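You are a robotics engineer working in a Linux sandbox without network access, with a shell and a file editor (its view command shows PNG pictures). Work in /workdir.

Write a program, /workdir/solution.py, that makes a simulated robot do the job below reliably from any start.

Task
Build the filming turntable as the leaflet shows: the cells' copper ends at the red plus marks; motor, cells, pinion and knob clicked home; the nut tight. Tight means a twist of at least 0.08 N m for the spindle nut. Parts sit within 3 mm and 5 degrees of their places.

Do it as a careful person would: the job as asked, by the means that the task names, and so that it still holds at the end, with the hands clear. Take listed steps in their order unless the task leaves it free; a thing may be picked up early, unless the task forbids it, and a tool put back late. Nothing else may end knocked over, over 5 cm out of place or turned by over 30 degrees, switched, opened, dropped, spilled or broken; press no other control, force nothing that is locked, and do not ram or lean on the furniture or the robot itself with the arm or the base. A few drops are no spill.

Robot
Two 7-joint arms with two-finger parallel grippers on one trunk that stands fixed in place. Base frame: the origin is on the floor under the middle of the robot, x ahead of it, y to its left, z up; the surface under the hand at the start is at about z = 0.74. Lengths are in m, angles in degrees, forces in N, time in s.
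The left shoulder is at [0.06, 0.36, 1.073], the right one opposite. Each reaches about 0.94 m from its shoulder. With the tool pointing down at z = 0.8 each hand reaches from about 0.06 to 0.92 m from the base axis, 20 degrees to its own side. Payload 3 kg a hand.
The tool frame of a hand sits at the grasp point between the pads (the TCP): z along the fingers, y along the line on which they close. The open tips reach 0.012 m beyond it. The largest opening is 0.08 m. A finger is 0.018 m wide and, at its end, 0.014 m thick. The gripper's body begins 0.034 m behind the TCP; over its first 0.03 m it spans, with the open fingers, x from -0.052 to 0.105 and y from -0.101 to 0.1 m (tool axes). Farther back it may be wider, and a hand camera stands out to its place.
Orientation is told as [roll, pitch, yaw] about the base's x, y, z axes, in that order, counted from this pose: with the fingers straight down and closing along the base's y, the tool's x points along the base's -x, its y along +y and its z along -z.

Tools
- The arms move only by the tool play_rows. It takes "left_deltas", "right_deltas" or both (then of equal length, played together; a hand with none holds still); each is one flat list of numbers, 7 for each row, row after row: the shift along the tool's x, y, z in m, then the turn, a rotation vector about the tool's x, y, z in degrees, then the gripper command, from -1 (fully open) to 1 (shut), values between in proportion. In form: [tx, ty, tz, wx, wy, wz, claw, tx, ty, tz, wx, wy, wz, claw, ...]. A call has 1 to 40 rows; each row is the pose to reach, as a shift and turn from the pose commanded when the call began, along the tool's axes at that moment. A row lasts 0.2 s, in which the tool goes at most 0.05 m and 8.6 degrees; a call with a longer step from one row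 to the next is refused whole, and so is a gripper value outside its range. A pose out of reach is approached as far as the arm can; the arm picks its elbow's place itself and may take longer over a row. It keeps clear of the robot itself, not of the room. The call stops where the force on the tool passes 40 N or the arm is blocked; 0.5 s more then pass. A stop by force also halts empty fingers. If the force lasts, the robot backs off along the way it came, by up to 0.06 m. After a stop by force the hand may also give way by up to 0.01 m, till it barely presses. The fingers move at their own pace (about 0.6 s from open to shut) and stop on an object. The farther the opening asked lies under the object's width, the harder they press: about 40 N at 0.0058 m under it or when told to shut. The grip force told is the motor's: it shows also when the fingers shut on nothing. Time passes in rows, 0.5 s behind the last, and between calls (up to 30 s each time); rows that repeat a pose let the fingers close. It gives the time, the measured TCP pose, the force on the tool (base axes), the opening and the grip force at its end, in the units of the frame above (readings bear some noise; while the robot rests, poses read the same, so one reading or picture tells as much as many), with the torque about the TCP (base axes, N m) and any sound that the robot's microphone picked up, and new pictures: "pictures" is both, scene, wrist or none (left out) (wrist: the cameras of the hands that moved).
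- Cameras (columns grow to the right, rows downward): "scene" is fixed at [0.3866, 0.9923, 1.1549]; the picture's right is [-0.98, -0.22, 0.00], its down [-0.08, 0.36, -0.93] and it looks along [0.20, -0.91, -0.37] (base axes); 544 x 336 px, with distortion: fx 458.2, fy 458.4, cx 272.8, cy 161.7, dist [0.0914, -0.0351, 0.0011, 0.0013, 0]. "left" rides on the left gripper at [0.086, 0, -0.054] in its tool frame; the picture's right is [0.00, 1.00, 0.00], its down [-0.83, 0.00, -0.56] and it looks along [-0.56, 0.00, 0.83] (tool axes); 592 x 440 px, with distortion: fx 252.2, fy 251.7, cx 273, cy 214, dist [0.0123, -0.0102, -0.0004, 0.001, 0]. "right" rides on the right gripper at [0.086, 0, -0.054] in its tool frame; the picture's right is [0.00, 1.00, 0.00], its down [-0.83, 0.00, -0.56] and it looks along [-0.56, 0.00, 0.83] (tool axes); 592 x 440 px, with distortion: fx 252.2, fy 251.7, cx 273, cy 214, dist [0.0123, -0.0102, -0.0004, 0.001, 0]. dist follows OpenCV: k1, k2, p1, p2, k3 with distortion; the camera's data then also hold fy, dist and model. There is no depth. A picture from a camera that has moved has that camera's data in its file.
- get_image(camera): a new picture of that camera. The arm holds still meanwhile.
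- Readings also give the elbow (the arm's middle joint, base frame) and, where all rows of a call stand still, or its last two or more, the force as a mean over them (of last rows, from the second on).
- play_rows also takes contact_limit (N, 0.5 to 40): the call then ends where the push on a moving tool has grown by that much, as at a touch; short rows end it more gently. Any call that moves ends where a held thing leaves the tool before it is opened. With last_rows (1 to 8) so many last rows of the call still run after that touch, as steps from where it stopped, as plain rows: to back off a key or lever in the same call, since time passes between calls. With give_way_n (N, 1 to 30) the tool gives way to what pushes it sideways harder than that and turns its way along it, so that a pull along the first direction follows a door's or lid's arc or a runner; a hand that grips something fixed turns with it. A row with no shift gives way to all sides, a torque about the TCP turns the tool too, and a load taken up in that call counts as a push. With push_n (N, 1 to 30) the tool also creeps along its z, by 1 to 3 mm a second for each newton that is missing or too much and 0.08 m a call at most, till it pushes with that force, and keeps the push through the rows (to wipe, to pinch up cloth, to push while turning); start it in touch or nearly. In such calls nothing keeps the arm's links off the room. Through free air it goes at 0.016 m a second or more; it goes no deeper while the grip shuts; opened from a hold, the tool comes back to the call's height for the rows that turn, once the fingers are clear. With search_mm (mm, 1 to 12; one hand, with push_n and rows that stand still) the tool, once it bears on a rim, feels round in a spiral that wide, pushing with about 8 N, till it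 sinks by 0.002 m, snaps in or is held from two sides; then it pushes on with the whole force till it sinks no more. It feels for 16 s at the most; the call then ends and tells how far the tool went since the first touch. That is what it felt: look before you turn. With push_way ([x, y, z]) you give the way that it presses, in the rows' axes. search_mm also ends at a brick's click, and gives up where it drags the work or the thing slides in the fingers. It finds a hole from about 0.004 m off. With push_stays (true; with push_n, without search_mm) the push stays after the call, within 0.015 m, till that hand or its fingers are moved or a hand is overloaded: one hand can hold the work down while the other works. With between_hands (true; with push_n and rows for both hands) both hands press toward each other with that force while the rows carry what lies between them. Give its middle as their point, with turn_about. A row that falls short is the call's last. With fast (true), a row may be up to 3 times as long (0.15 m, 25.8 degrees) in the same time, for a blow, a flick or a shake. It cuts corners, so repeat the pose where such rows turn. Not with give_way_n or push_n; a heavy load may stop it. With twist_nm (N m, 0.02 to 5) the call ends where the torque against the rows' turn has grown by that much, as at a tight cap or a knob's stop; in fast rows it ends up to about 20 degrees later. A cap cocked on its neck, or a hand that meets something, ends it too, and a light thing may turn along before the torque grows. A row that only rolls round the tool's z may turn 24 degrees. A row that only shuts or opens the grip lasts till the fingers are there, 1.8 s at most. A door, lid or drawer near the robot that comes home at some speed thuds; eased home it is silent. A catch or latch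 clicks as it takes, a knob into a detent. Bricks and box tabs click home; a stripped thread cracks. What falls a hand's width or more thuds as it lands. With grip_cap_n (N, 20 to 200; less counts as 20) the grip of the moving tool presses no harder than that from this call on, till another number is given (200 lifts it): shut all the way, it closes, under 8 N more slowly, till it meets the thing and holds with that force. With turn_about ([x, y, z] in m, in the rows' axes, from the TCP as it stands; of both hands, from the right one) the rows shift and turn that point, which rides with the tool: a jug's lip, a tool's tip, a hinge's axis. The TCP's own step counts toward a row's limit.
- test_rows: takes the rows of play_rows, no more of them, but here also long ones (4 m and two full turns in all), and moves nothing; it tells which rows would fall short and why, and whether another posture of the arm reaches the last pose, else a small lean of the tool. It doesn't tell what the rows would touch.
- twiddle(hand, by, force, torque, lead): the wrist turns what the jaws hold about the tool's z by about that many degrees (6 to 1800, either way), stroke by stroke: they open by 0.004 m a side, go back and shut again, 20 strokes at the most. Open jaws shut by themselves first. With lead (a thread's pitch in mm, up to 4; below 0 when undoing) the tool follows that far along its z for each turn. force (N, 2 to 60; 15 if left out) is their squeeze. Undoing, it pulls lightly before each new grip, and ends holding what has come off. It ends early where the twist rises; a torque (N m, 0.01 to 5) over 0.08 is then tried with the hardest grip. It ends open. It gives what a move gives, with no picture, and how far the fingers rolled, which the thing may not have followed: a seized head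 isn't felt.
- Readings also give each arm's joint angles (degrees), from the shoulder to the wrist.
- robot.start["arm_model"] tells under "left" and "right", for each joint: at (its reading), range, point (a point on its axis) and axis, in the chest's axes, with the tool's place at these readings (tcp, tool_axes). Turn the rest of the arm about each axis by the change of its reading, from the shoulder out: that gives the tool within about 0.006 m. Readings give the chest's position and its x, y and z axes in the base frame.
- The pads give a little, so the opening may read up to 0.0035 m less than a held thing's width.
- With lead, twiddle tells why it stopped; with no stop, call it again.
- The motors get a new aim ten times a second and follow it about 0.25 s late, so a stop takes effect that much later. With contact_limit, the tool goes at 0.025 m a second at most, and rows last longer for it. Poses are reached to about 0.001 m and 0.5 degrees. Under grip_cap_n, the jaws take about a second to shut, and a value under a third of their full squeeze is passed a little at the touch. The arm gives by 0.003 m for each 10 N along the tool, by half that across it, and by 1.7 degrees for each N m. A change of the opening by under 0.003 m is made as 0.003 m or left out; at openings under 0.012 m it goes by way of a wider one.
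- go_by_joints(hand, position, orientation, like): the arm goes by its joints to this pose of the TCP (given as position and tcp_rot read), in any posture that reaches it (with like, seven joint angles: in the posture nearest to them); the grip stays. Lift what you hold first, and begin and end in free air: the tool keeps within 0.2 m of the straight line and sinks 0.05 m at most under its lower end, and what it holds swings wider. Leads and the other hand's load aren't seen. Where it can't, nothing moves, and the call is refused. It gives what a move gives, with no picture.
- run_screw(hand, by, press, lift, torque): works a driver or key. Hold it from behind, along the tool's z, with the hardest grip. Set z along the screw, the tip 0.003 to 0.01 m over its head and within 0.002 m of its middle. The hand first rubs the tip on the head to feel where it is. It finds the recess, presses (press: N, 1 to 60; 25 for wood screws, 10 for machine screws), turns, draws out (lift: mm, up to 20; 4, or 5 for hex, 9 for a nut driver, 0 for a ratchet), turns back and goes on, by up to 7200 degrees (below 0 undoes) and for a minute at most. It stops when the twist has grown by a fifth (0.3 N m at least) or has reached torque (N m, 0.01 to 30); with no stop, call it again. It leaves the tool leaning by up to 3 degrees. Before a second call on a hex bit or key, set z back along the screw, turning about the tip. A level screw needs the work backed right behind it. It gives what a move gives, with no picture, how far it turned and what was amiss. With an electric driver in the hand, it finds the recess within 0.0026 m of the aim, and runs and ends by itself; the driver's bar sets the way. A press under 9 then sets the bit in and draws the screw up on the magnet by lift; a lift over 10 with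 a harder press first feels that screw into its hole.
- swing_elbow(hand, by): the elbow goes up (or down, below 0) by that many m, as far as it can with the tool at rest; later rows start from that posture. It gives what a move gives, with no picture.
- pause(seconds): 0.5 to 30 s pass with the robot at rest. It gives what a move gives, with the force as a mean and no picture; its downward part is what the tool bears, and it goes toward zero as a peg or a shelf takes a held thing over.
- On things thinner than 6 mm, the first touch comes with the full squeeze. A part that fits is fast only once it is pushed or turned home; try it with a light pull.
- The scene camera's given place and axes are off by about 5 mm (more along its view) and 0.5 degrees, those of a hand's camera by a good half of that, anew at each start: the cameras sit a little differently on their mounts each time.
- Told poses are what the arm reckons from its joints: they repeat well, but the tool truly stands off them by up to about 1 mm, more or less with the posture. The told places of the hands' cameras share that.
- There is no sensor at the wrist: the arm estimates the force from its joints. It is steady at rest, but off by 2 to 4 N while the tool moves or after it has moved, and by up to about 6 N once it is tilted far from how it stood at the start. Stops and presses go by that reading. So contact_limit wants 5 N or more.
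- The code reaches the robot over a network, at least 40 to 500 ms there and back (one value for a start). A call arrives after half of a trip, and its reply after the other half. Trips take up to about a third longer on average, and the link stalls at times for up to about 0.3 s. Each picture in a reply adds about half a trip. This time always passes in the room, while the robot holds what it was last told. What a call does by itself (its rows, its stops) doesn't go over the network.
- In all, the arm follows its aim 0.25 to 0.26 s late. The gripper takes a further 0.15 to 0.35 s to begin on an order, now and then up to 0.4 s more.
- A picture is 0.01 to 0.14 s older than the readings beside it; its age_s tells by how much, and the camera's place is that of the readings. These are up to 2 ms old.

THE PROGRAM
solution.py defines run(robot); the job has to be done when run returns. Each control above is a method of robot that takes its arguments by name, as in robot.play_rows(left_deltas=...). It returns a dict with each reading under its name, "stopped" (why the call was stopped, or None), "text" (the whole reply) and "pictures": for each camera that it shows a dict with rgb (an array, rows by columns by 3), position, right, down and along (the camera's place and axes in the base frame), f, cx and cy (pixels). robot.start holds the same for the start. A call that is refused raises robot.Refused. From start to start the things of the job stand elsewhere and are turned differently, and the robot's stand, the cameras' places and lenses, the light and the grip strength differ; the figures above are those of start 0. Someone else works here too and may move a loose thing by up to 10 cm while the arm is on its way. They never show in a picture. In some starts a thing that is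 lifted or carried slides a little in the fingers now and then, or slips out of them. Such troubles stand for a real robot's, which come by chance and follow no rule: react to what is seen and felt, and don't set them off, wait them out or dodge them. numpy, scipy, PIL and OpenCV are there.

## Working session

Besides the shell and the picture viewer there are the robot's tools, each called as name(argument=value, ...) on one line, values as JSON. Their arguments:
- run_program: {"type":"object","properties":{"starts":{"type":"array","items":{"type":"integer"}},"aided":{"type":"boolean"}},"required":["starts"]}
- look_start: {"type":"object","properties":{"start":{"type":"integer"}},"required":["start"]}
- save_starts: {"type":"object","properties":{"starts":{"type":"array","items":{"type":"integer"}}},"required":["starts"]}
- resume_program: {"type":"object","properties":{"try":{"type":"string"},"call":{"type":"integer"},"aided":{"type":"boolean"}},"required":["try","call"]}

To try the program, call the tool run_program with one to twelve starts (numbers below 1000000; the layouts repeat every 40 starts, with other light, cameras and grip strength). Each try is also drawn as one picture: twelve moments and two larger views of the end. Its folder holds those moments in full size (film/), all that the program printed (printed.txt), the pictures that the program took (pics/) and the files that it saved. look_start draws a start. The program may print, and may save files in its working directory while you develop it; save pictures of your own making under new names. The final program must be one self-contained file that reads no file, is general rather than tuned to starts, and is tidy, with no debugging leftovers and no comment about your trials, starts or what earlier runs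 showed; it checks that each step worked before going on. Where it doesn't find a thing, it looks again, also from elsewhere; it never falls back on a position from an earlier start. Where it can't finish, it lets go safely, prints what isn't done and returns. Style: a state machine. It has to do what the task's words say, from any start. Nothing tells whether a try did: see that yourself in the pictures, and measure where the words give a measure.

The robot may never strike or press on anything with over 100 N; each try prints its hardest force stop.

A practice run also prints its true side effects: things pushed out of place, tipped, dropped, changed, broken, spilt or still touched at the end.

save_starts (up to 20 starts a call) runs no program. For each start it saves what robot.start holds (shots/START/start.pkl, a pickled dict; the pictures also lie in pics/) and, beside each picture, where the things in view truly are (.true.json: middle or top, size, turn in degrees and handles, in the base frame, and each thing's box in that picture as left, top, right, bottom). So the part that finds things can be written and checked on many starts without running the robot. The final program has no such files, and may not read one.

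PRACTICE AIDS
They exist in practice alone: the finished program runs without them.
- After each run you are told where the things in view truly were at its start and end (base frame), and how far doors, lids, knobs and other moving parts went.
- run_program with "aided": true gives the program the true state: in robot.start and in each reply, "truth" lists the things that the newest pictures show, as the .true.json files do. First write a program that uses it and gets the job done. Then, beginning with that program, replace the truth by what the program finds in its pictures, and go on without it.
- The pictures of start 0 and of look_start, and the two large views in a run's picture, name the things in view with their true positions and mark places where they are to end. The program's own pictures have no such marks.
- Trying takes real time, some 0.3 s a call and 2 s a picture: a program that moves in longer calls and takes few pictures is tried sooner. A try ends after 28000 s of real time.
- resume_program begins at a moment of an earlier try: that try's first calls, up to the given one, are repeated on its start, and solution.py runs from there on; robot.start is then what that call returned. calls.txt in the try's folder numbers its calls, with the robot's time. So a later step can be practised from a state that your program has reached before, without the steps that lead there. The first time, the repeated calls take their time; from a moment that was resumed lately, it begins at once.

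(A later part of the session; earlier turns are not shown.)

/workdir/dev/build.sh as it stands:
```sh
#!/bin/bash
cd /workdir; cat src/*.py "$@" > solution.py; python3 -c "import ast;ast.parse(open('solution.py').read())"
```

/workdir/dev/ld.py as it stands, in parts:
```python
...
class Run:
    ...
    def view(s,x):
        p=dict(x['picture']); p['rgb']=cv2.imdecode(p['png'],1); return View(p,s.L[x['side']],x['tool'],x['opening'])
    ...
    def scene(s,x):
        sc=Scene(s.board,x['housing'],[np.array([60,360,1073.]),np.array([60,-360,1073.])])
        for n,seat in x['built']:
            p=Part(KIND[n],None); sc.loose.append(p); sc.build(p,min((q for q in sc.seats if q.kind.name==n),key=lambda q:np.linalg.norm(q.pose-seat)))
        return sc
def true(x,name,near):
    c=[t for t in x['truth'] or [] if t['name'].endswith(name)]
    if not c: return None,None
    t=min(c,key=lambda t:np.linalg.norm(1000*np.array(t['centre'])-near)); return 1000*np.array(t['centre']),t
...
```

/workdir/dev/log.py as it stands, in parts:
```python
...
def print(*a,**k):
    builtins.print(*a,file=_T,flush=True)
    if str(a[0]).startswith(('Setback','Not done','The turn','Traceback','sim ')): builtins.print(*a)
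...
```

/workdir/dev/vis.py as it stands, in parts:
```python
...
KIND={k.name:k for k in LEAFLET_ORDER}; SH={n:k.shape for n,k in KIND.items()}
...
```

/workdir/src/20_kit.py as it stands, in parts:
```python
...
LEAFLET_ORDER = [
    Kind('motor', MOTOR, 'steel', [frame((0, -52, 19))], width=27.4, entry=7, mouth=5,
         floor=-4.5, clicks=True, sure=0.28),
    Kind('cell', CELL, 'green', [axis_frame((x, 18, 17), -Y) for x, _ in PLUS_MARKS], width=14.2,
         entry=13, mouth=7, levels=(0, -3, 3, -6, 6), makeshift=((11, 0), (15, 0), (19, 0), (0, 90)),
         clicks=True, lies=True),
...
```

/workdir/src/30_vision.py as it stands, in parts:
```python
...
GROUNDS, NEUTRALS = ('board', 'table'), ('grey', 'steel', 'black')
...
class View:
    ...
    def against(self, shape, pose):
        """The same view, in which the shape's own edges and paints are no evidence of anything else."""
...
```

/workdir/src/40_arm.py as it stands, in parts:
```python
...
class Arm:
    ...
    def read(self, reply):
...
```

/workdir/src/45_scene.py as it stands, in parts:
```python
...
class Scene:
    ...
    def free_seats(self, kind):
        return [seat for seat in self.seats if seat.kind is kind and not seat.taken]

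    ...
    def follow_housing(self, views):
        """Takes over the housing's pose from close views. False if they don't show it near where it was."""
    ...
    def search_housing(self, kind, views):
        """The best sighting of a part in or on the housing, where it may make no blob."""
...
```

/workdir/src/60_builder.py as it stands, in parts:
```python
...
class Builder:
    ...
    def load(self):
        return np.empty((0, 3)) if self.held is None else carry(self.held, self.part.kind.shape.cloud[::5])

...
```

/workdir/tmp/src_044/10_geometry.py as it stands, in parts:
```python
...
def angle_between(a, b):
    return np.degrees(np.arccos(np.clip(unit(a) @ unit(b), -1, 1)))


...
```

```bash
cd /workdir && cat src/35_find.py src/30_vision.py
```

```text
# ---------------------------------------------------------------------------------------------
# Finding things in pictures
# ---------------------------------------------------------------------------------------------

CELL_SIZE = 2.0
PLAN = np.stack(np.meshgrid(np.arange(240, 1020, CELL_SIZE), np.arange(-700, 720, CELL_SIZE),
                            indexing='ij'), axis=-1)


def balance_white(views):
    """Sets the white of the views' lens so that board and table have their known colours."""
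    for _ in range(3):
        colours = np.vstack([view.colours()[view.clear > 0][::7] for view in views])
        known = np.array([PAINTS[name][0] for name in ('board', 'table')])
        casts = [np.median(colours[np.linalg.norm(colours[:, :2] - paint[:2], axis=1) < 0.2] - paint, axis=0)
                 for paint in known]
        red, blue, light = np.nan_to_num(np.mean(casts, axis=0))
        views[0].lens.white = views[0].lens.white * np.exp(np.array([red, 0, blue]) + light)
    for view in views:
        view.renew()


def from_above(views, layer, z):
    """The mean of a layer of the views on a level plane."""
    points = np.dstack([PLAN, np.full(PLAN.shape[:2], z)])
    total, weight = 0.0, 1e-9
    for view in views:
        pixels = view.pixels(points)
        share = sample(view.clear, pixels) * unit(view.eye - points)[..., 2] ** 4
        total, weight = total + share * sample(np.float32(layer(view)), pixels), weight + share
    return np.float32(total / weight)


def disc_mean(plan, radius):
    offsets = np.arange(-int(radius / CELL_SIZE), int(radius / CELL_SIZE) + 1) * CELL_SIZE
    disc = (np.hypot(*np.meshgrid(offsets, offsets)) <= radius).astype(np.float32)
    return cv2.filter2D(plan, -1, disc / disc.sum())


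def peaks(plan, count, apart, least):
    """The places of the highest peaks of a plan."""
    plan = plan.copy()
    for _ in range(count):
        cell = np.unravel_index(plan.argmax(), plan.shape)
        if plan[cell] < least:
            return
        yield PLAN[cell]
        plan[np.linalg.norm(PLAN - PLAN[cell], axis=2) < apart] = -np.inf


@dataclass
class Sighting:
    """How well a shape at a pose agrees with pictures: in all, and as a share of the most possible."""
    evidence: float
    quality: float
    pose: np.ndarray

    @property
    def merit(self):
        return self.evidence * max(self.quality, 0.01)


def match(shape, views, poses, shifts, cover=None):
    """For each pose, the best of its shifts; the best of these first."""
    found = []
    for pose in poses:
        evidence, most = map(sum, zip(*(view.agreement(shape, pose, shifts, cover) for view in views)))
        best = evidence.argmax()
        found.append(Sighting(evidence[best], evidence[best] / max(most, 1), shifted(pose, shifts[best])))
    return sorted(found, key=lambda sighting: -sighting.evidence)


def best_views(views, point, count, radius=20.0):
    """Those of the views that show the surroundings of a point, the nearest and steepest first."""
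    around = point + lattice(radius / 1.4, radius / 1.4, radius / 1.4, 0)
    worth = [view.clear[view.index(view.pixels(around))].mean() ** 3
             * unit(view.eye - point)[2] / np.linalg.norm(view.eye - point) for view in views]
    return [views[k] for k in np.argsort(worth)[::-1][:count] if worth[k] > 0.15 * max(worth)]


def spot_housing(views):
    """The housing's pose to within a few millimetres, or None."""
    white = from_above(views, lambda view: np.minimum(view.paint('grey'), view.colours()[..., 2] + 1),
                       BOARD_Z + 25)
    found = []
    for x, y in peaks(2 * disc_mean(white, 88) - 1.8 * disc_mean(white, 120), 3, 100, 0.2):
        near = best_views(views, np.array([x, y, BOARD_Z]), 1, 80)
        middle = match(RIM, near, [frame((x, y, BOARD_Z))], lattice(2, 24, 24, 8))[0].pose
        found += match(HOUSING, near, [middle @ level_frame(0, 0, 0, yaw) for yaw in range(0, 360, 3)],
                       lattice(1.5, 1.5, 1.5, 0))[:1]
    best = max(found, key=lambda sighting: sighting.evidence, default=None)
    return best.pose if best and best.quality > 0.15 else None


def calibrate(views, housing):
    """Finds how the views' camera sits on its mount; gives the housing's pose as it then shows."""
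    lens = views[0].lens
    equations, offsets = [np.diag([0, 0, 1, 0.1, 0.1, 0.1])], [np.zeros(6)]
    housing = shifted(housing, Z * (BOARD_Z - housing[2, 3]))
    for view in views:
        seen = match(RIM, [view], [housing], lattice(2, 18, 18, 12))[0].pose
        equations.append(np.hstack([np.eye(3), -view.pose[:3, :3]]))
        offsets.append(seen[:3, 3] - housing[:3, 3])
    rough = np.linalg.lstsq(np.vstack(equations), np.concatenate(offsets), rcond=None)[0]
    housing, lens.error = shifted(housing, rough[:3] * (1, 1, 0)), lens.error + np.r_[rough[3:], 0, 0, 0]
    for view in views:
        view.renew()
    housing = match(HOUSING, views, [housing @ level_frame(0, 0, 0, yaw) for yaw in range(-4, 5)],
                    lattice(1, 0, 0, 0))[0].pose

    def placed(values):
        return housing @ level_frame(*values[6:10])

    def apparent(values, view):
        wobble = values[10 + 3 * views.index(view):][:3]
        camera = shifted(nudged(view.told, lens.error + values[:6]), wobble)
        return view.pose @ inverse(camera) @ placed(values)

    values = fit(HOUSING, views, apparent, [5, 5, 5, 0.5, 0.5, 0.5, 9, 9, 0.5, 3] + [0.3] * 3 * len(views),
                 reaches=(4, 3, 2, 2, 1.5, 1.5))
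    lens.error = lens.error + values[:6]
    for view in views:
        view.renew()
    return placed(values)


def spot_board(views, housing):
    """The board's pose. Its cradles and forks tell which end is which."""
    blue = from_above(views, lambda view: view.paint('board'), BOARD_Z)
    solid = cv2.morphologyEx((blue > 0).astype(np.uint8), cv2.MORPH_OPEN, np.ones((7, 7)))
    near = np.linalg.norm(PLAN - housing[:2, 3], axis=2) < 650
    (x, y), (length, width), yaw = cv2.minAreaRect(PLAN[(solid > 0) & near].astype(np.float32))
    yaw += 90 * (length > width)
    rough = match(HOLDERS, views, [level_frame(x, y, BOARD_Z, yaw + extra) for extra in (-1, 0, 1, 179, 180, 181)],
                  lattice(2, 16, 16, 0))[0].pose
    values = fit(HOLDERS, views, lambda v, view: rough @ level_frame(v[0], v[1], 0, v[2]), [5, 5, 2])
    return rough @ level_frame(values[0], values[1], 0, values[2])


def directions(apart, most=180):
    """Directions about so many degrees apart, up to an angle from z."""
    for tilt in np.arange(0, most + 0.01, apart):
        count = max(1, round(360 * np.sin(np.radians(tilt)) / apart))
        for yaw in np.arange(count) * 360 / count:
            yield turn(Z * yaw) @ turn(Y * tilt) @ Z


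def rate(shape, views, pose, cover=None):
    return match(shape, views, [pose], np.zeros((1, 3)), cover)[0]


def polish(shape, views, pose, doubt=(3, 3, 3, 10, 10), cover=None):
    """The pose of a round thing, fitted to its edges."""
    return nudged(pose, np.r_[fit(shape, views, lambda v, _: nudged(pose, np.r_[v, 0]), doubt, cover=cover), 0])


def surroundings(centre):
    """The shifts from a roughly known place at which a part is looked for."""
    return lattice(2, 14, 14, 10) + Z * max(TABLE_Z + 13 - centre[2], 0)


def sinking(shape, pose, board):
    """How deep a shape at this pose would reach into the board or the table."""
    points = carry(pose, shape.cloud[::3])
    over_board = np.all(np.abs(carry(inverse(board), points)[:, :2]) < SLAB.solids[0].half[:2] - 8, axis=1)
    return np.max(np.where(over_board, BOARD_Z, TABLE_Z) - points[:, 2])


def spot_part(kind, views, centre):
    """The best sighting of a part near a roughly known place, taking it to rest level."""
    axes = [turn(Z * yaw) @ X for yaw in range(0, 180 if kind.reversible else 360, 15)] if kind.lies else [Z]
    pose = match(kind.shape, views, [axis_frame(centre, axis) for axis in axes], surroundings(centre))[0].pose
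    return match(kind.shape, views, [pose], lattice(0.7, 2, 2, 2))[0]


def find_pose(kind, views, centre, cover, board):
    """The best sighting of a part near a roughly known place, however it lies."""
    shape = kind.shape
    apart = min(22.5, 300 / shape.radius)
    most = 4 * apart if shape.flat else 90

    def likeliest(sightings, count):
        return sorted(sightings, key=lambda seen: -seen.evidence * (1 - 0.1 * (seen.pose[2, 2] < -0.5))
                      * ramp(sinking(shape, seen.pose, board), 14, 1.5))[:count]

    def scan(place, apart, shifts):
        axes = list(directions(apart, most))
        axes += [-axis for axis in axes if axis[2] > 0.1 and not (kind.reversible or kind.blinds)]
        return match(shape, views, [axis_frame(place, axis) for axis in axes], shifts, cover)

    starts = [spot_part(kind, views, centre)] + scan(centre, min(2 * most / 3, 45), surroundings(centre))
    places = distinct([start.pose[:3, 3] for start in likeliest(starts, 5)], 6, 3)
    found = []
    for rough in likeliest([seen for place in places
                            for seen in likeliest(scan(place, apart, lattice(2, 6, 6, 6)), 5)], 8):
        pose = rough.pose
        for lean, step in ((apart / 2, 1), (apart / 4, 0.5)):
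            leans = [pose @ frame(0, swing(Z, axis)) for axis in directions(lean, lean)]
            pose = match(shape, views, leans, lattice(step, 2 * step, 2 * step, 2 * step), cover)[0].pose
        found.append(rate(shape, views, polish(shape, views, pose, cover=cover), cover))
    best, = likeliest(found, 1)
    centre, axis = best.pose[:3, 3], best.pose[:3, 2]
    if kind.reversible and axis[2] < 0:
        axis = -axis

    # Parts mostly rest level, so a slant has to show clearly.
    level = axis_frame(centre, axis * (1, 1, 0) if kind.lies else Z)
    level = match(shape, views, [level], lattice(0.5, 1.5, 1.5, 1.5), cover)[0].pose
    level = polish(shape, views, level, (3, 3, 3, 10 if kind.lies else 0.01, 0.01), cover)
    flat = rate(shape, views, level, cover)
    if flat.evidence > 0.88 * best.evidence and angle_between(level[:3, 2], axis) < 16:
        best, axis = flat, level[:3, 2] if kind.lies else Z
    return Sighting(best.evidence, best.quality, axis_frame(best.pose[:3, 3], axis))


def follow(shape, views, pose, cover, reach, height, tilt):
    """The sighting of a thing that is within the reach of the pose; height and tilt are as doubtful as given."""
    shifts = lattice(reach / 5, reach, reach, height)
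    scores = sum(view.agreement(shape, pose, shifts, cover)[0] for view in views)
    rough = shifted(pose, shifts[np.argmax(scores * (1 - 0.03 * np.linalg.norm(shifts, axis=1)))])

    def place(values, _=None):
        return frame(rough[:3, 3] + values[:3], turn(values[3:]) @ rough[:3, :3])

    return rate(shape, views, place(fit(shape, views, place, (1.5, 1.5, height, tilt, tilt, 3), cover=cover)), cover)


def slid(held, x, z, pitch):
    """A part's pose in the tool's frame, changed in the ways that the pads allow."""
    return frame(held[:3, 3] + (x, 0, z), turn(Y * pitch) @ held[:3, :3])


def squared(seen, meant):
    """The pose in the tool's frame that a part takes as the pads shut on it."""
    x, _, z = seen[:3, 3] - meant[:3, 3]
    return slid(meant, x, z, turn_vector(swing(meant[:3, 2], seen[:3, 2]))[1])


def follow_held(shape, views, held):
    """The pose of a part in the tool's frame: as it was, unless the views show that it has slid."""
    def quality(pose):
        return np.mean([rate(shape, [view], view.tool @ pose).quality for view in views])

    shifts, found = lattice(0.5, 0, 0, 9), []
    shows_pitch = shape.radius > 14
    for pitch in range(-20, 21, 4) if shows_pitch else (0,):
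        scores = sum(view.agreement(shape, view.tool @ slid(held, 0, 0, pitch), shifts @ view.tool[:3, :3].T)[0]
                     for view in views)
        scores = scores * (1 - 0.02 * np.linalg.norm(shifts, axis=1) - 0.01 * abs(pitch))
        found.append((scores.max(), *shifts[scores.argmax(), ::2], pitch))
    rough, doubt = np.array(max(found)[1:]), (0.05, 1, 2 if shows_pitch else 0.05)
    _, z, pitch = rough + fit(shape, views, lambda v, view: view.tool @ slid(held, *rough + v), doubt)
    moved = slid(held, 0, z, pitch * (abs(pitch) > 3 + 60 / shape.radius))
    return moved if quality(moved) > max(quality(held) + 0.09, 0.12) else held


# ---------------------------------------------------------------------------------------------
# Pictures
# ---------------------------------------------------------------------------------------------

# Middle and spread of each paint in (log red/green, log blue/green, log brightness).
PAINTS = {
    'board': ((-0.28, 0.20, -0.55), (0.08, 0.06, 0.6)),
    'table': ((0.19, -0.23, -0.4), (0.06, 0.06, 0.6)),
    'grey': ((0.01, 0.02, -0.4), (0.08, 0.08, 0.6)),
    'steel': ((0.01, 0.03, -0.8), (0.1, 0.1, 0.8)),
    'black': ((0.0, 0.07, -1.6), (0.12, 0.11, 0.4)),
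    'navy': ((-0.29, 0.5, -1.4), (0.2, 0.22, 0.55)),
    'red': ((1.0, 0.0, -1.2), (0.3, 0.12, 0.55)),
    'blue': ((-0.48, 0.7, -1.05), (0.2, 0.2, 0.55)),
    'green': ((-0.72, -0.48, -1.35), (0.23, 0.19, 0.55)),
    'brass': ((0.25, -0.85, -1.0), (0.15, 0.3, 0.6)),
    'copper': ((0.46, -0.63, -1.1), (0.15, 0.22, 0.55)),
    'orange': ((0.7, -0.6, -1.1), (0.22, 0.25, 0.55)),
}
GROUNDS, NEUTRALS = ('board', 'table'), ('grey', 'steel', 'black')
MISTAKEN_FOR = {'red': ('orange', 'brass'), 'orange': ('red', 'brass'), 'brass': ('red', 'orange'),
                'navy': ('steel', 'black')}
EDGE_WAYS = 8
EDGE_VARIANCE = 3.0


def sample(image, pixels):
    pixels = pixels.astype(np.float32)
    return cv2.remap(image, pixels[..., 0], pixels[..., 1], cv2.INTER_LINEAR)


class Lens:
    """What is learnt about a hand camera: how it sits off its told place, and its white."""

    def __init__(self):
        self.error = np.zeros(6)
        self.white = np.full(3, 200.0)
        self.known = False


class View:
    """A picture from a hand camera, freed of distortion."""

    def __init__(self, picture, lens, tool, opening):
        self.lens, self.tool, self.opening = lens, tool, opening
        self.backdrop, self.lines = {}, False       # where a known thing has each paint, and its edges
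        axes = np.column_stack([picture[name] for name in ('right', 'down', 'along')])
        self.told = frame(1000 * np.array(picture['position']), Rotation.from_matrix(axes).as_matrix())
        self.focal = np.array([picture['f'], picture.get('fy', picture['f'])])
        self.centre = np.array([picture['cx'], picture['cy']], float)
        self.size = picture['rgb'].shape[1::-1]
        matrix = np.diag([*self.focal, 1])
        matrix[:2, 2] = self.centre
        maps = cv2.initUndistortRectifyMap(matrix, np.array(picture.get('dist', [0.0] * 5), float),
                                           None, matrix, self.size, cv2.CV_32FC1)
        self.image = cv2.remap(picture['rgb'].astype(np.float32), *maps, cv2.INTER_CUBIC,
                               borderMode=cv2.BORDER_REPLICATE).clip(0, 255)
        self.renew()

    def renew(self):
        """Takes over what is now known about the lens."""
        self.pose = nudged(self.told, self.lens.error)
        self.eye = self.pose[:3, 3]
        for name in ('clear', 'layers'):
            self.__dict__.pop(name, None)

    def flatten(self, points):
        """Pixels of points that are given in the camera's frame."""
        return points[..., :2] / np.maximum(points[..., 2:], 1) * self.focal + self.centre

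    def pixels(self, points):
        return self.flatten(carry(inverse(self.pose), points))

    def index(self, pixels):
        return (np.clip(pixels[..., 1] + 0.5, 0, self.size[1] - 1).astype(int),
                np.clip(pixels[..., 0] + 0.5, 0, self.size[0] - 1).astype(int))

    def beside(self, shape, pose):
        """1 at the pixels that the shape leaves free."""
        rows, columns = np.mgrid[1:self.size[1]:3, 1:self.size[0]:3]
        flat = (np.column_stack([columns.ravel(), rows.ravel()]) - self.centre) / self.focal
        camera = inverse(pose) @ self.pose
        rays = unit(np.column_stack([flat, np.ones(len(flat))])) @ camera[:3, :3].T
        free = np.isinf(shape.depth(camera[:3, 3], rays))
        free = cv2.resize(free.reshape(rows.shape).astype(np.uint8), self.size)
        return cv2.erode(free, np.ones((5, 5)), borderValue=0)

    @cached_property
    def clear(self):
        """1 at the pixels that the hand leaves free."""
        return self.beside(Shape(HAND_BODY.solids + fingers(self.opening)), self.tool).astype(np.float32)

    def without(self, shape, pose):
        """The same view, but blind where the shape is."""
        view = copy.copy(self)
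        view.renew()
        view.clear = self.clear * self.beside(shape, pose)
        return view

    def against(self, shape, pose):
        """The same view, in which the shape's own edges and paints are no evidence of anything else."""
        view = copy.copy(self)
        view.__dict__.pop('layers', None)
        view.backdrop = {paint: 1 - self.beside(Shape([solid for solid in shape.solids if solid.paint == paint]), pose)
                         for paint in {solid.paint for solid in shape.solids} & set(PAINTS)}
        view.backdrop['grey'] = view.backdrop['grey'] > view.backdrop.get('black', 0)
        points, pieces = shape.edges(carry(inverse(pose), self.eye))
        ends = self.pixels(carry(pose, np.stack([points - pieces / 2, points + pieces / 2], axis=1)))
        view.lines = cv2.polylines(np.zeros(self.size[::-1], np.uint8), np.int32(ends + 0.5), False, 1, 2)
        return view

    def colours(self):
        logs = np.log(cv2.GaussianBlur(self.image, (0, 0), 0.7) / self.lens.white + 0.05)
        return np.dstack([logs[..., 0] - logs[..., 1], logs[..., 2] - logs[..., 1], logs.mean(axis=2)])

    def likeness(self):
        """For each paint and pixel: from -1 where it is surely something else to 1 where it is that."""
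        colour = self.colours().transpose(2, 0, 1).astype(np.float32)
        chance = np.array([(1 + sum(((c - m) / s) ** 2 for c, m, s in zip(colour, *paint)) / 4) ** -3
                           for paint in PAINTS.values()])
        named = dict(zip(PAINTS, chance))
        least = 0.02 + sum(named[name] * there for name, there in self.backdrop.items())
        rival = np.array([least + sum(named[other] for other in GROUNDS if other != name)
                          + 0.25 * sum(named[other] for other in MISTAKEN_FOR.get(name, ()))
                          for name in PAINTS])
        likeness = (chance - rival) / (chance + rival)
        glare = 1.3 * ramp(self.image.max(axis=2), 225, 250) - 1
        likeness[len(GROUNDS):] = np.maximum(likeness[len(GROUNDS):], glare)
        return likeness

    @cached_property
    def layers(self):
        """How well, in percent, each pixel suits an edge of each direction and each paint."""
        logs = np.log(cv2.GaussianBlur(self.image, (0, 0), 0.8) + 25)
        dx, dy = (cv2.Sobel(logs, cv2.CV_32F, k, 1 - k, scale=1 / 8) for k in (1, 0))
        xx, xy, yy = ((a * b).mean(axis=2) for a, b in ((dx, dx), (dx, dy), (dy, dy)))
        strongest = cv2.dilate(xx + yy, np.ones((5, 5))) + 0.02 ** 2
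        edges = [cv2.GaussianBlur(((yy - xx) * np.cos(a) - 2 * xy * np.sin(a)) / strongest, (0, 0), 0.7)
                 for a in np.arange(EDGE_WAYS, dtype=np.float32) * 2 * np.pi / EDGE_WAYS]
        edges = np.clip(edges, 0, np.where(self.lines, 0.2, 0.8).astype(np.float32)) * 1.6 - 0.3
        return (np.concatenate([edges, self.likeness()]) * (100 * self.clear)).astype(np.int8)

    def paint(self, name):
        return self.layers[EDGE_WAYS + list(PAINTS).index(name)] / np.float32(100)

    def agreement(self, shape, pose, shifts, cover=None):
        """The evidence for the shape at the pose moved by each shift, and the most it could be."""
        eye = carry(inverse(pose), self.eye)
        local = inverse(self.pose) @ pose
        points, pieces = shape.edges(eye)
        spots, areas, paints = shape.surface(eye)
        along = self.flatten(carry(local, points + pieces)) - self.flatten(carry(local, points))
        way = np.rint(np.arctan2(along[:, 1], along[:, 0]) / np.pi * EDGE_WAYS).astype(int) % EDGE_WAYS
        lengths = np.linalg.norm(np.cross(pieces, unit(points - eye)), axis=1)
        points = np.vstack([points, spots])
        weights = np.r_[lengths, max(2.5 / shape.radius, 0.06) * areas]
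        whole = weights.sum()
        if cover is not None:
            weights *= ~cover.hides(self.eye, carry(pose, points))
        points = carry(local, points)
        x, y, z = np.float32(points.T)[:, None] + np.float32(self.pose[:3, :3].T @ shifts.T)[:, :, None]
        columns, rows = ((along / z.clip(1) * float(focal) + float(centre + 0.5)).clip(0, size - 1).astype(np.int32)
                         for along, focal, centre, size in zip((x, y), self.focal, self.centre, self.size))
        cells = (np.int32(np.r_[way, EDGE_WAYS + paints]) * self.size[1] + rows) * self.size[0] + columns
        most = 0.4 * whole + 0.6 * weights @ self.clear[self.index(self.flatten(points))]
        return self.layers.take(cells) @ np.float32(weights / 100), most

    def find_edges(self, shape, pose, reach, cover=None):
        """Where the picture has the shape's edges: model points, pixels, normals and weights."""
        points, pieces = shape.edges(carry(inverse(pose), self.eye))
        pixels = self.pixels(carry(pose, points))
        along = self.pixels(carry(pose, points + 0.1 * pieces)) - pixels
        weights = np.minimum(10 * np.linalg.norm(along, axis=1), 4) * self.clear[self.index(pixels)]
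        if cover is not None:
            weights *= ~cover.hides(self.eye, carry(pose, points))
        along = unit(along)
        normals = along[:, ::-1] * (-1, 1)
        steps = np.arange(-2 * np.ceil(reach) - 3, 2 * np.ceil(reach) + 4) / 2
        line = pixels[:, None] + steps[:, None] * normals[:, None]
        profile = sum(sample(self.image, line + k * along[:, None]) for k in (-1.2, 0, 1.2)) / 3
        slope = np.linalg.norm(profile[:, 4:] + profile[:, 3:-1] - profile[:, 1:-3] - profile[:, :-4], axis=2)
        before, here, after, steps = slope[:, :-2], slope[:, 1:-1], slope[:, 2:], steps[3:-3]
        merit = (here > before) * (here >= after) * np.sqrt(here) * np.exp(-(steps / reach) ** 2)
        best = np.arange(len(points)), merit.argmax(axis=1)
        bend = np.maximum(2 * here[best] - before[best] - after[best], 1e-6)
        offsets = steps[best[1]] + np.clip((after[best] - before[best]) / bend / 4, -0.25, 0.25)
        weights *= (merit[best] > 0) * ramp(here[best], 10, 50)
        return points, pixels + offsets[:, None] * normals, normals, weights


def fit(shape, views, place, doubt, reaches=(3, 2, 1.5, 1.5), cover=None):
    """The parameters for which the shape's edges lie best on those of the pictures.

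    place(parameters, view) is the shape's pose, and doubt tells how far from 0 each may well be.
    """
    doubt = np.array(doubt, float)
    parameters = np.zeros(len(doubt))
    for reach in reaches:
        found = [view.find_edges(shape, place(parameters, view), reach, cover) for view in views]
        weights = np.concatenate([edge[3] for edge in found])

        def misses(trial):
            return np.concatenate([
                np.sum((view.pixels(carry(place(trial, view), points)) - pixels) * normals, axis=1)
                for view, (points, pixels, normals, _) in zip(views, found)])

        miss = misses(parameters)
        slopes = np.column_stack([(misses(parameters + 0.01 * way) - miss) / 0.01
                                  for way in np.eye(len(doubt))])
        step = np.zeros(len(doubt))
        for _ in range(5):
            trust = weights / (1 + ((miss + slopes @ step) / (0.35 * reach)) ** 2) ** 2 / EDGE_VARIANCE
            step = -np.linalg.solve(slopes.T @ (trust[:, None] * slopes) + np.diag(doubt ** -2),
                                    slopes.T @ (trust * miss) + parameters / doubt ** 2)
        parameters = parameters + step
    return parameters
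```

```bash
cd /workdir && dev/build.sh dev/log.py && cat dev/vis.py | head -20 && cat > tmp/scour3.py <<'EOF'
import sys
exec(open('/workdir/dev/ld.py').read())
C=[c for c in pickle.load(open('tmp/cases.pkl','rb')) if c[2]=='SCOUR']
R=None; n={}
half=int(sys.argv[1])
ds=sorted({c[0] for c in C})[half::2]
for d,step,state,name,off in C:
    if d not in ds: continue
    n[d]=n.get(d,0)+1
    if n[d]>2: continue
    if R is None or R.name!=d[5:]: R=Run(d)
    g=[x for x in R.v if x['step']==step]; x=g[-1]; sc=R.scene(x); kind=KIND[name]
    c,t=true(x,name,0)
    V=[R.view(x) for x in g]; t0=time.time()
    sc.follow_housing(V)
    W=[v.against(sc.assembly,sc.housing) for v in V]
    r=sc.search_housing(kind,W)
    s=' | err %4.1f tilt %3.0f q %.2f (need %.2f) %.0fs'%(np.linalg.norm(r.pose[:3,3]-c),angle_between(r.pose[:3,2],Z),r.quality,0.4*kind.sure,time.time()-t0) if c is not None else ''
    if n[d]==1:
      for k in dict.fromkeys(LEAFLET_ORDER):
        if k.paint not in NEUTRALS and sc.free_seats(k):
            r=sc.search_housing(k,W); s+=' | %s %.2f/%.2f'%(k.name,r.quality,0.4*k.sure)
    print(d[5:],step,state,name,s,flush=True)
EOF
(timeout 500 python3 tmp/scour3.py 0 > tmp/s3a.txt 2>&1 &  timeout 500 python3 tmp/scour3.py 1 > tmp/s3b.txt 2>&1; wait); cat tmp/s3a.txt tmp/s3b.txt
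```

```text
import sys,glob,pickle,time; sys.path.insert(0,'/workdir/dev')
exec(''.join(open(f).read() for f in sorted(glob.glob('/workdir/src/*.py'))))
from util import grid
np.set_printoptions(precision=2,suppress=True,linewidth=200)
RUNS=sorted(glob.glob('/workdir/runs/*/data.pkl'))
KIND={k.name:k for k in LEAFLET_ORDER}; SH={n:k.shape for n,k in KIND.items()}
def loadrun(f,cal=False):
    d=pickle.load(open(f,'rb')); L={'left':Lens(),'right':Lens()}
    if cal:
        for s,(e,w) in pickle.load(open(f.replace('data.pkl','cal.pkl'),'rb'))['lens'].items(): L[s].error,L[s].white=e,w
    for x in d: x['view']=View(x['picture'],L[x['side']],x['tool'],x['opening']); del x['picture']
    return d,L
def truth(d,name):
    for x in d:
        for t in x['truth']:
            if name in t['name']: return np.array(t['centre'])*1000,t
def overlay(view,things,centre=None,half=None,size=300,mask=False):
    if centre is None: c=np.array([view.size[0]/2,view.size[1]/2]); half=view.size[0]/2
    else: c=view.pixels(np.array(centre)); half=half*view.focal[0]/carry(inverse(view.pose),centre)[2]
    k=size/(2*half); h=size if centre is not None else int(size*view.size[1]/view.size[0])
035_start102 8 SCOUR motor  | err  3.6 tilt  87 q 0.23 (need 0.11) 18s | cell 0.07/0.07 | pinion 0.04/0.07 | small gear 0.00/0.07 | large gear 0.00/0.07 | roller 0.17/0.07
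035_start102 14 SCOUR motor  | err  1.3 tilt  89 q 0.16 (need 0.11) 15s
035_start107 8 SCOUR motor  | err  1.0 tilt   0 q 0.16 (need 0.11) 16s | cell 0.18/0.07 | pinion 0.08/0.07 | small gear 0.06/0.07 | large gear 0.00/0.07 | roller 0.25/0.07
035_start106 8 SCOUR motor  | err  0.9 tilt  65 q 0.23 (need 0.11) 18s | cell 0.02/0.07 | pinion 0.08/0.07 | small gear 0.01/0.07 | large gear 0.03/0.07 | roller 0.12/0.07
035_start106 15 SCOUR motor  | err  1.1 tilt  65 q 0.14 (need 0.11) 15s
035_start76 100 SCOUR knob  | err  1.5 tilt  88 q 0.29 (need 0.09) 7s
035_start76 119 SCOUR knob  | err  1.0 tilt  92 q 0.28 (need 0.09) 8s
```

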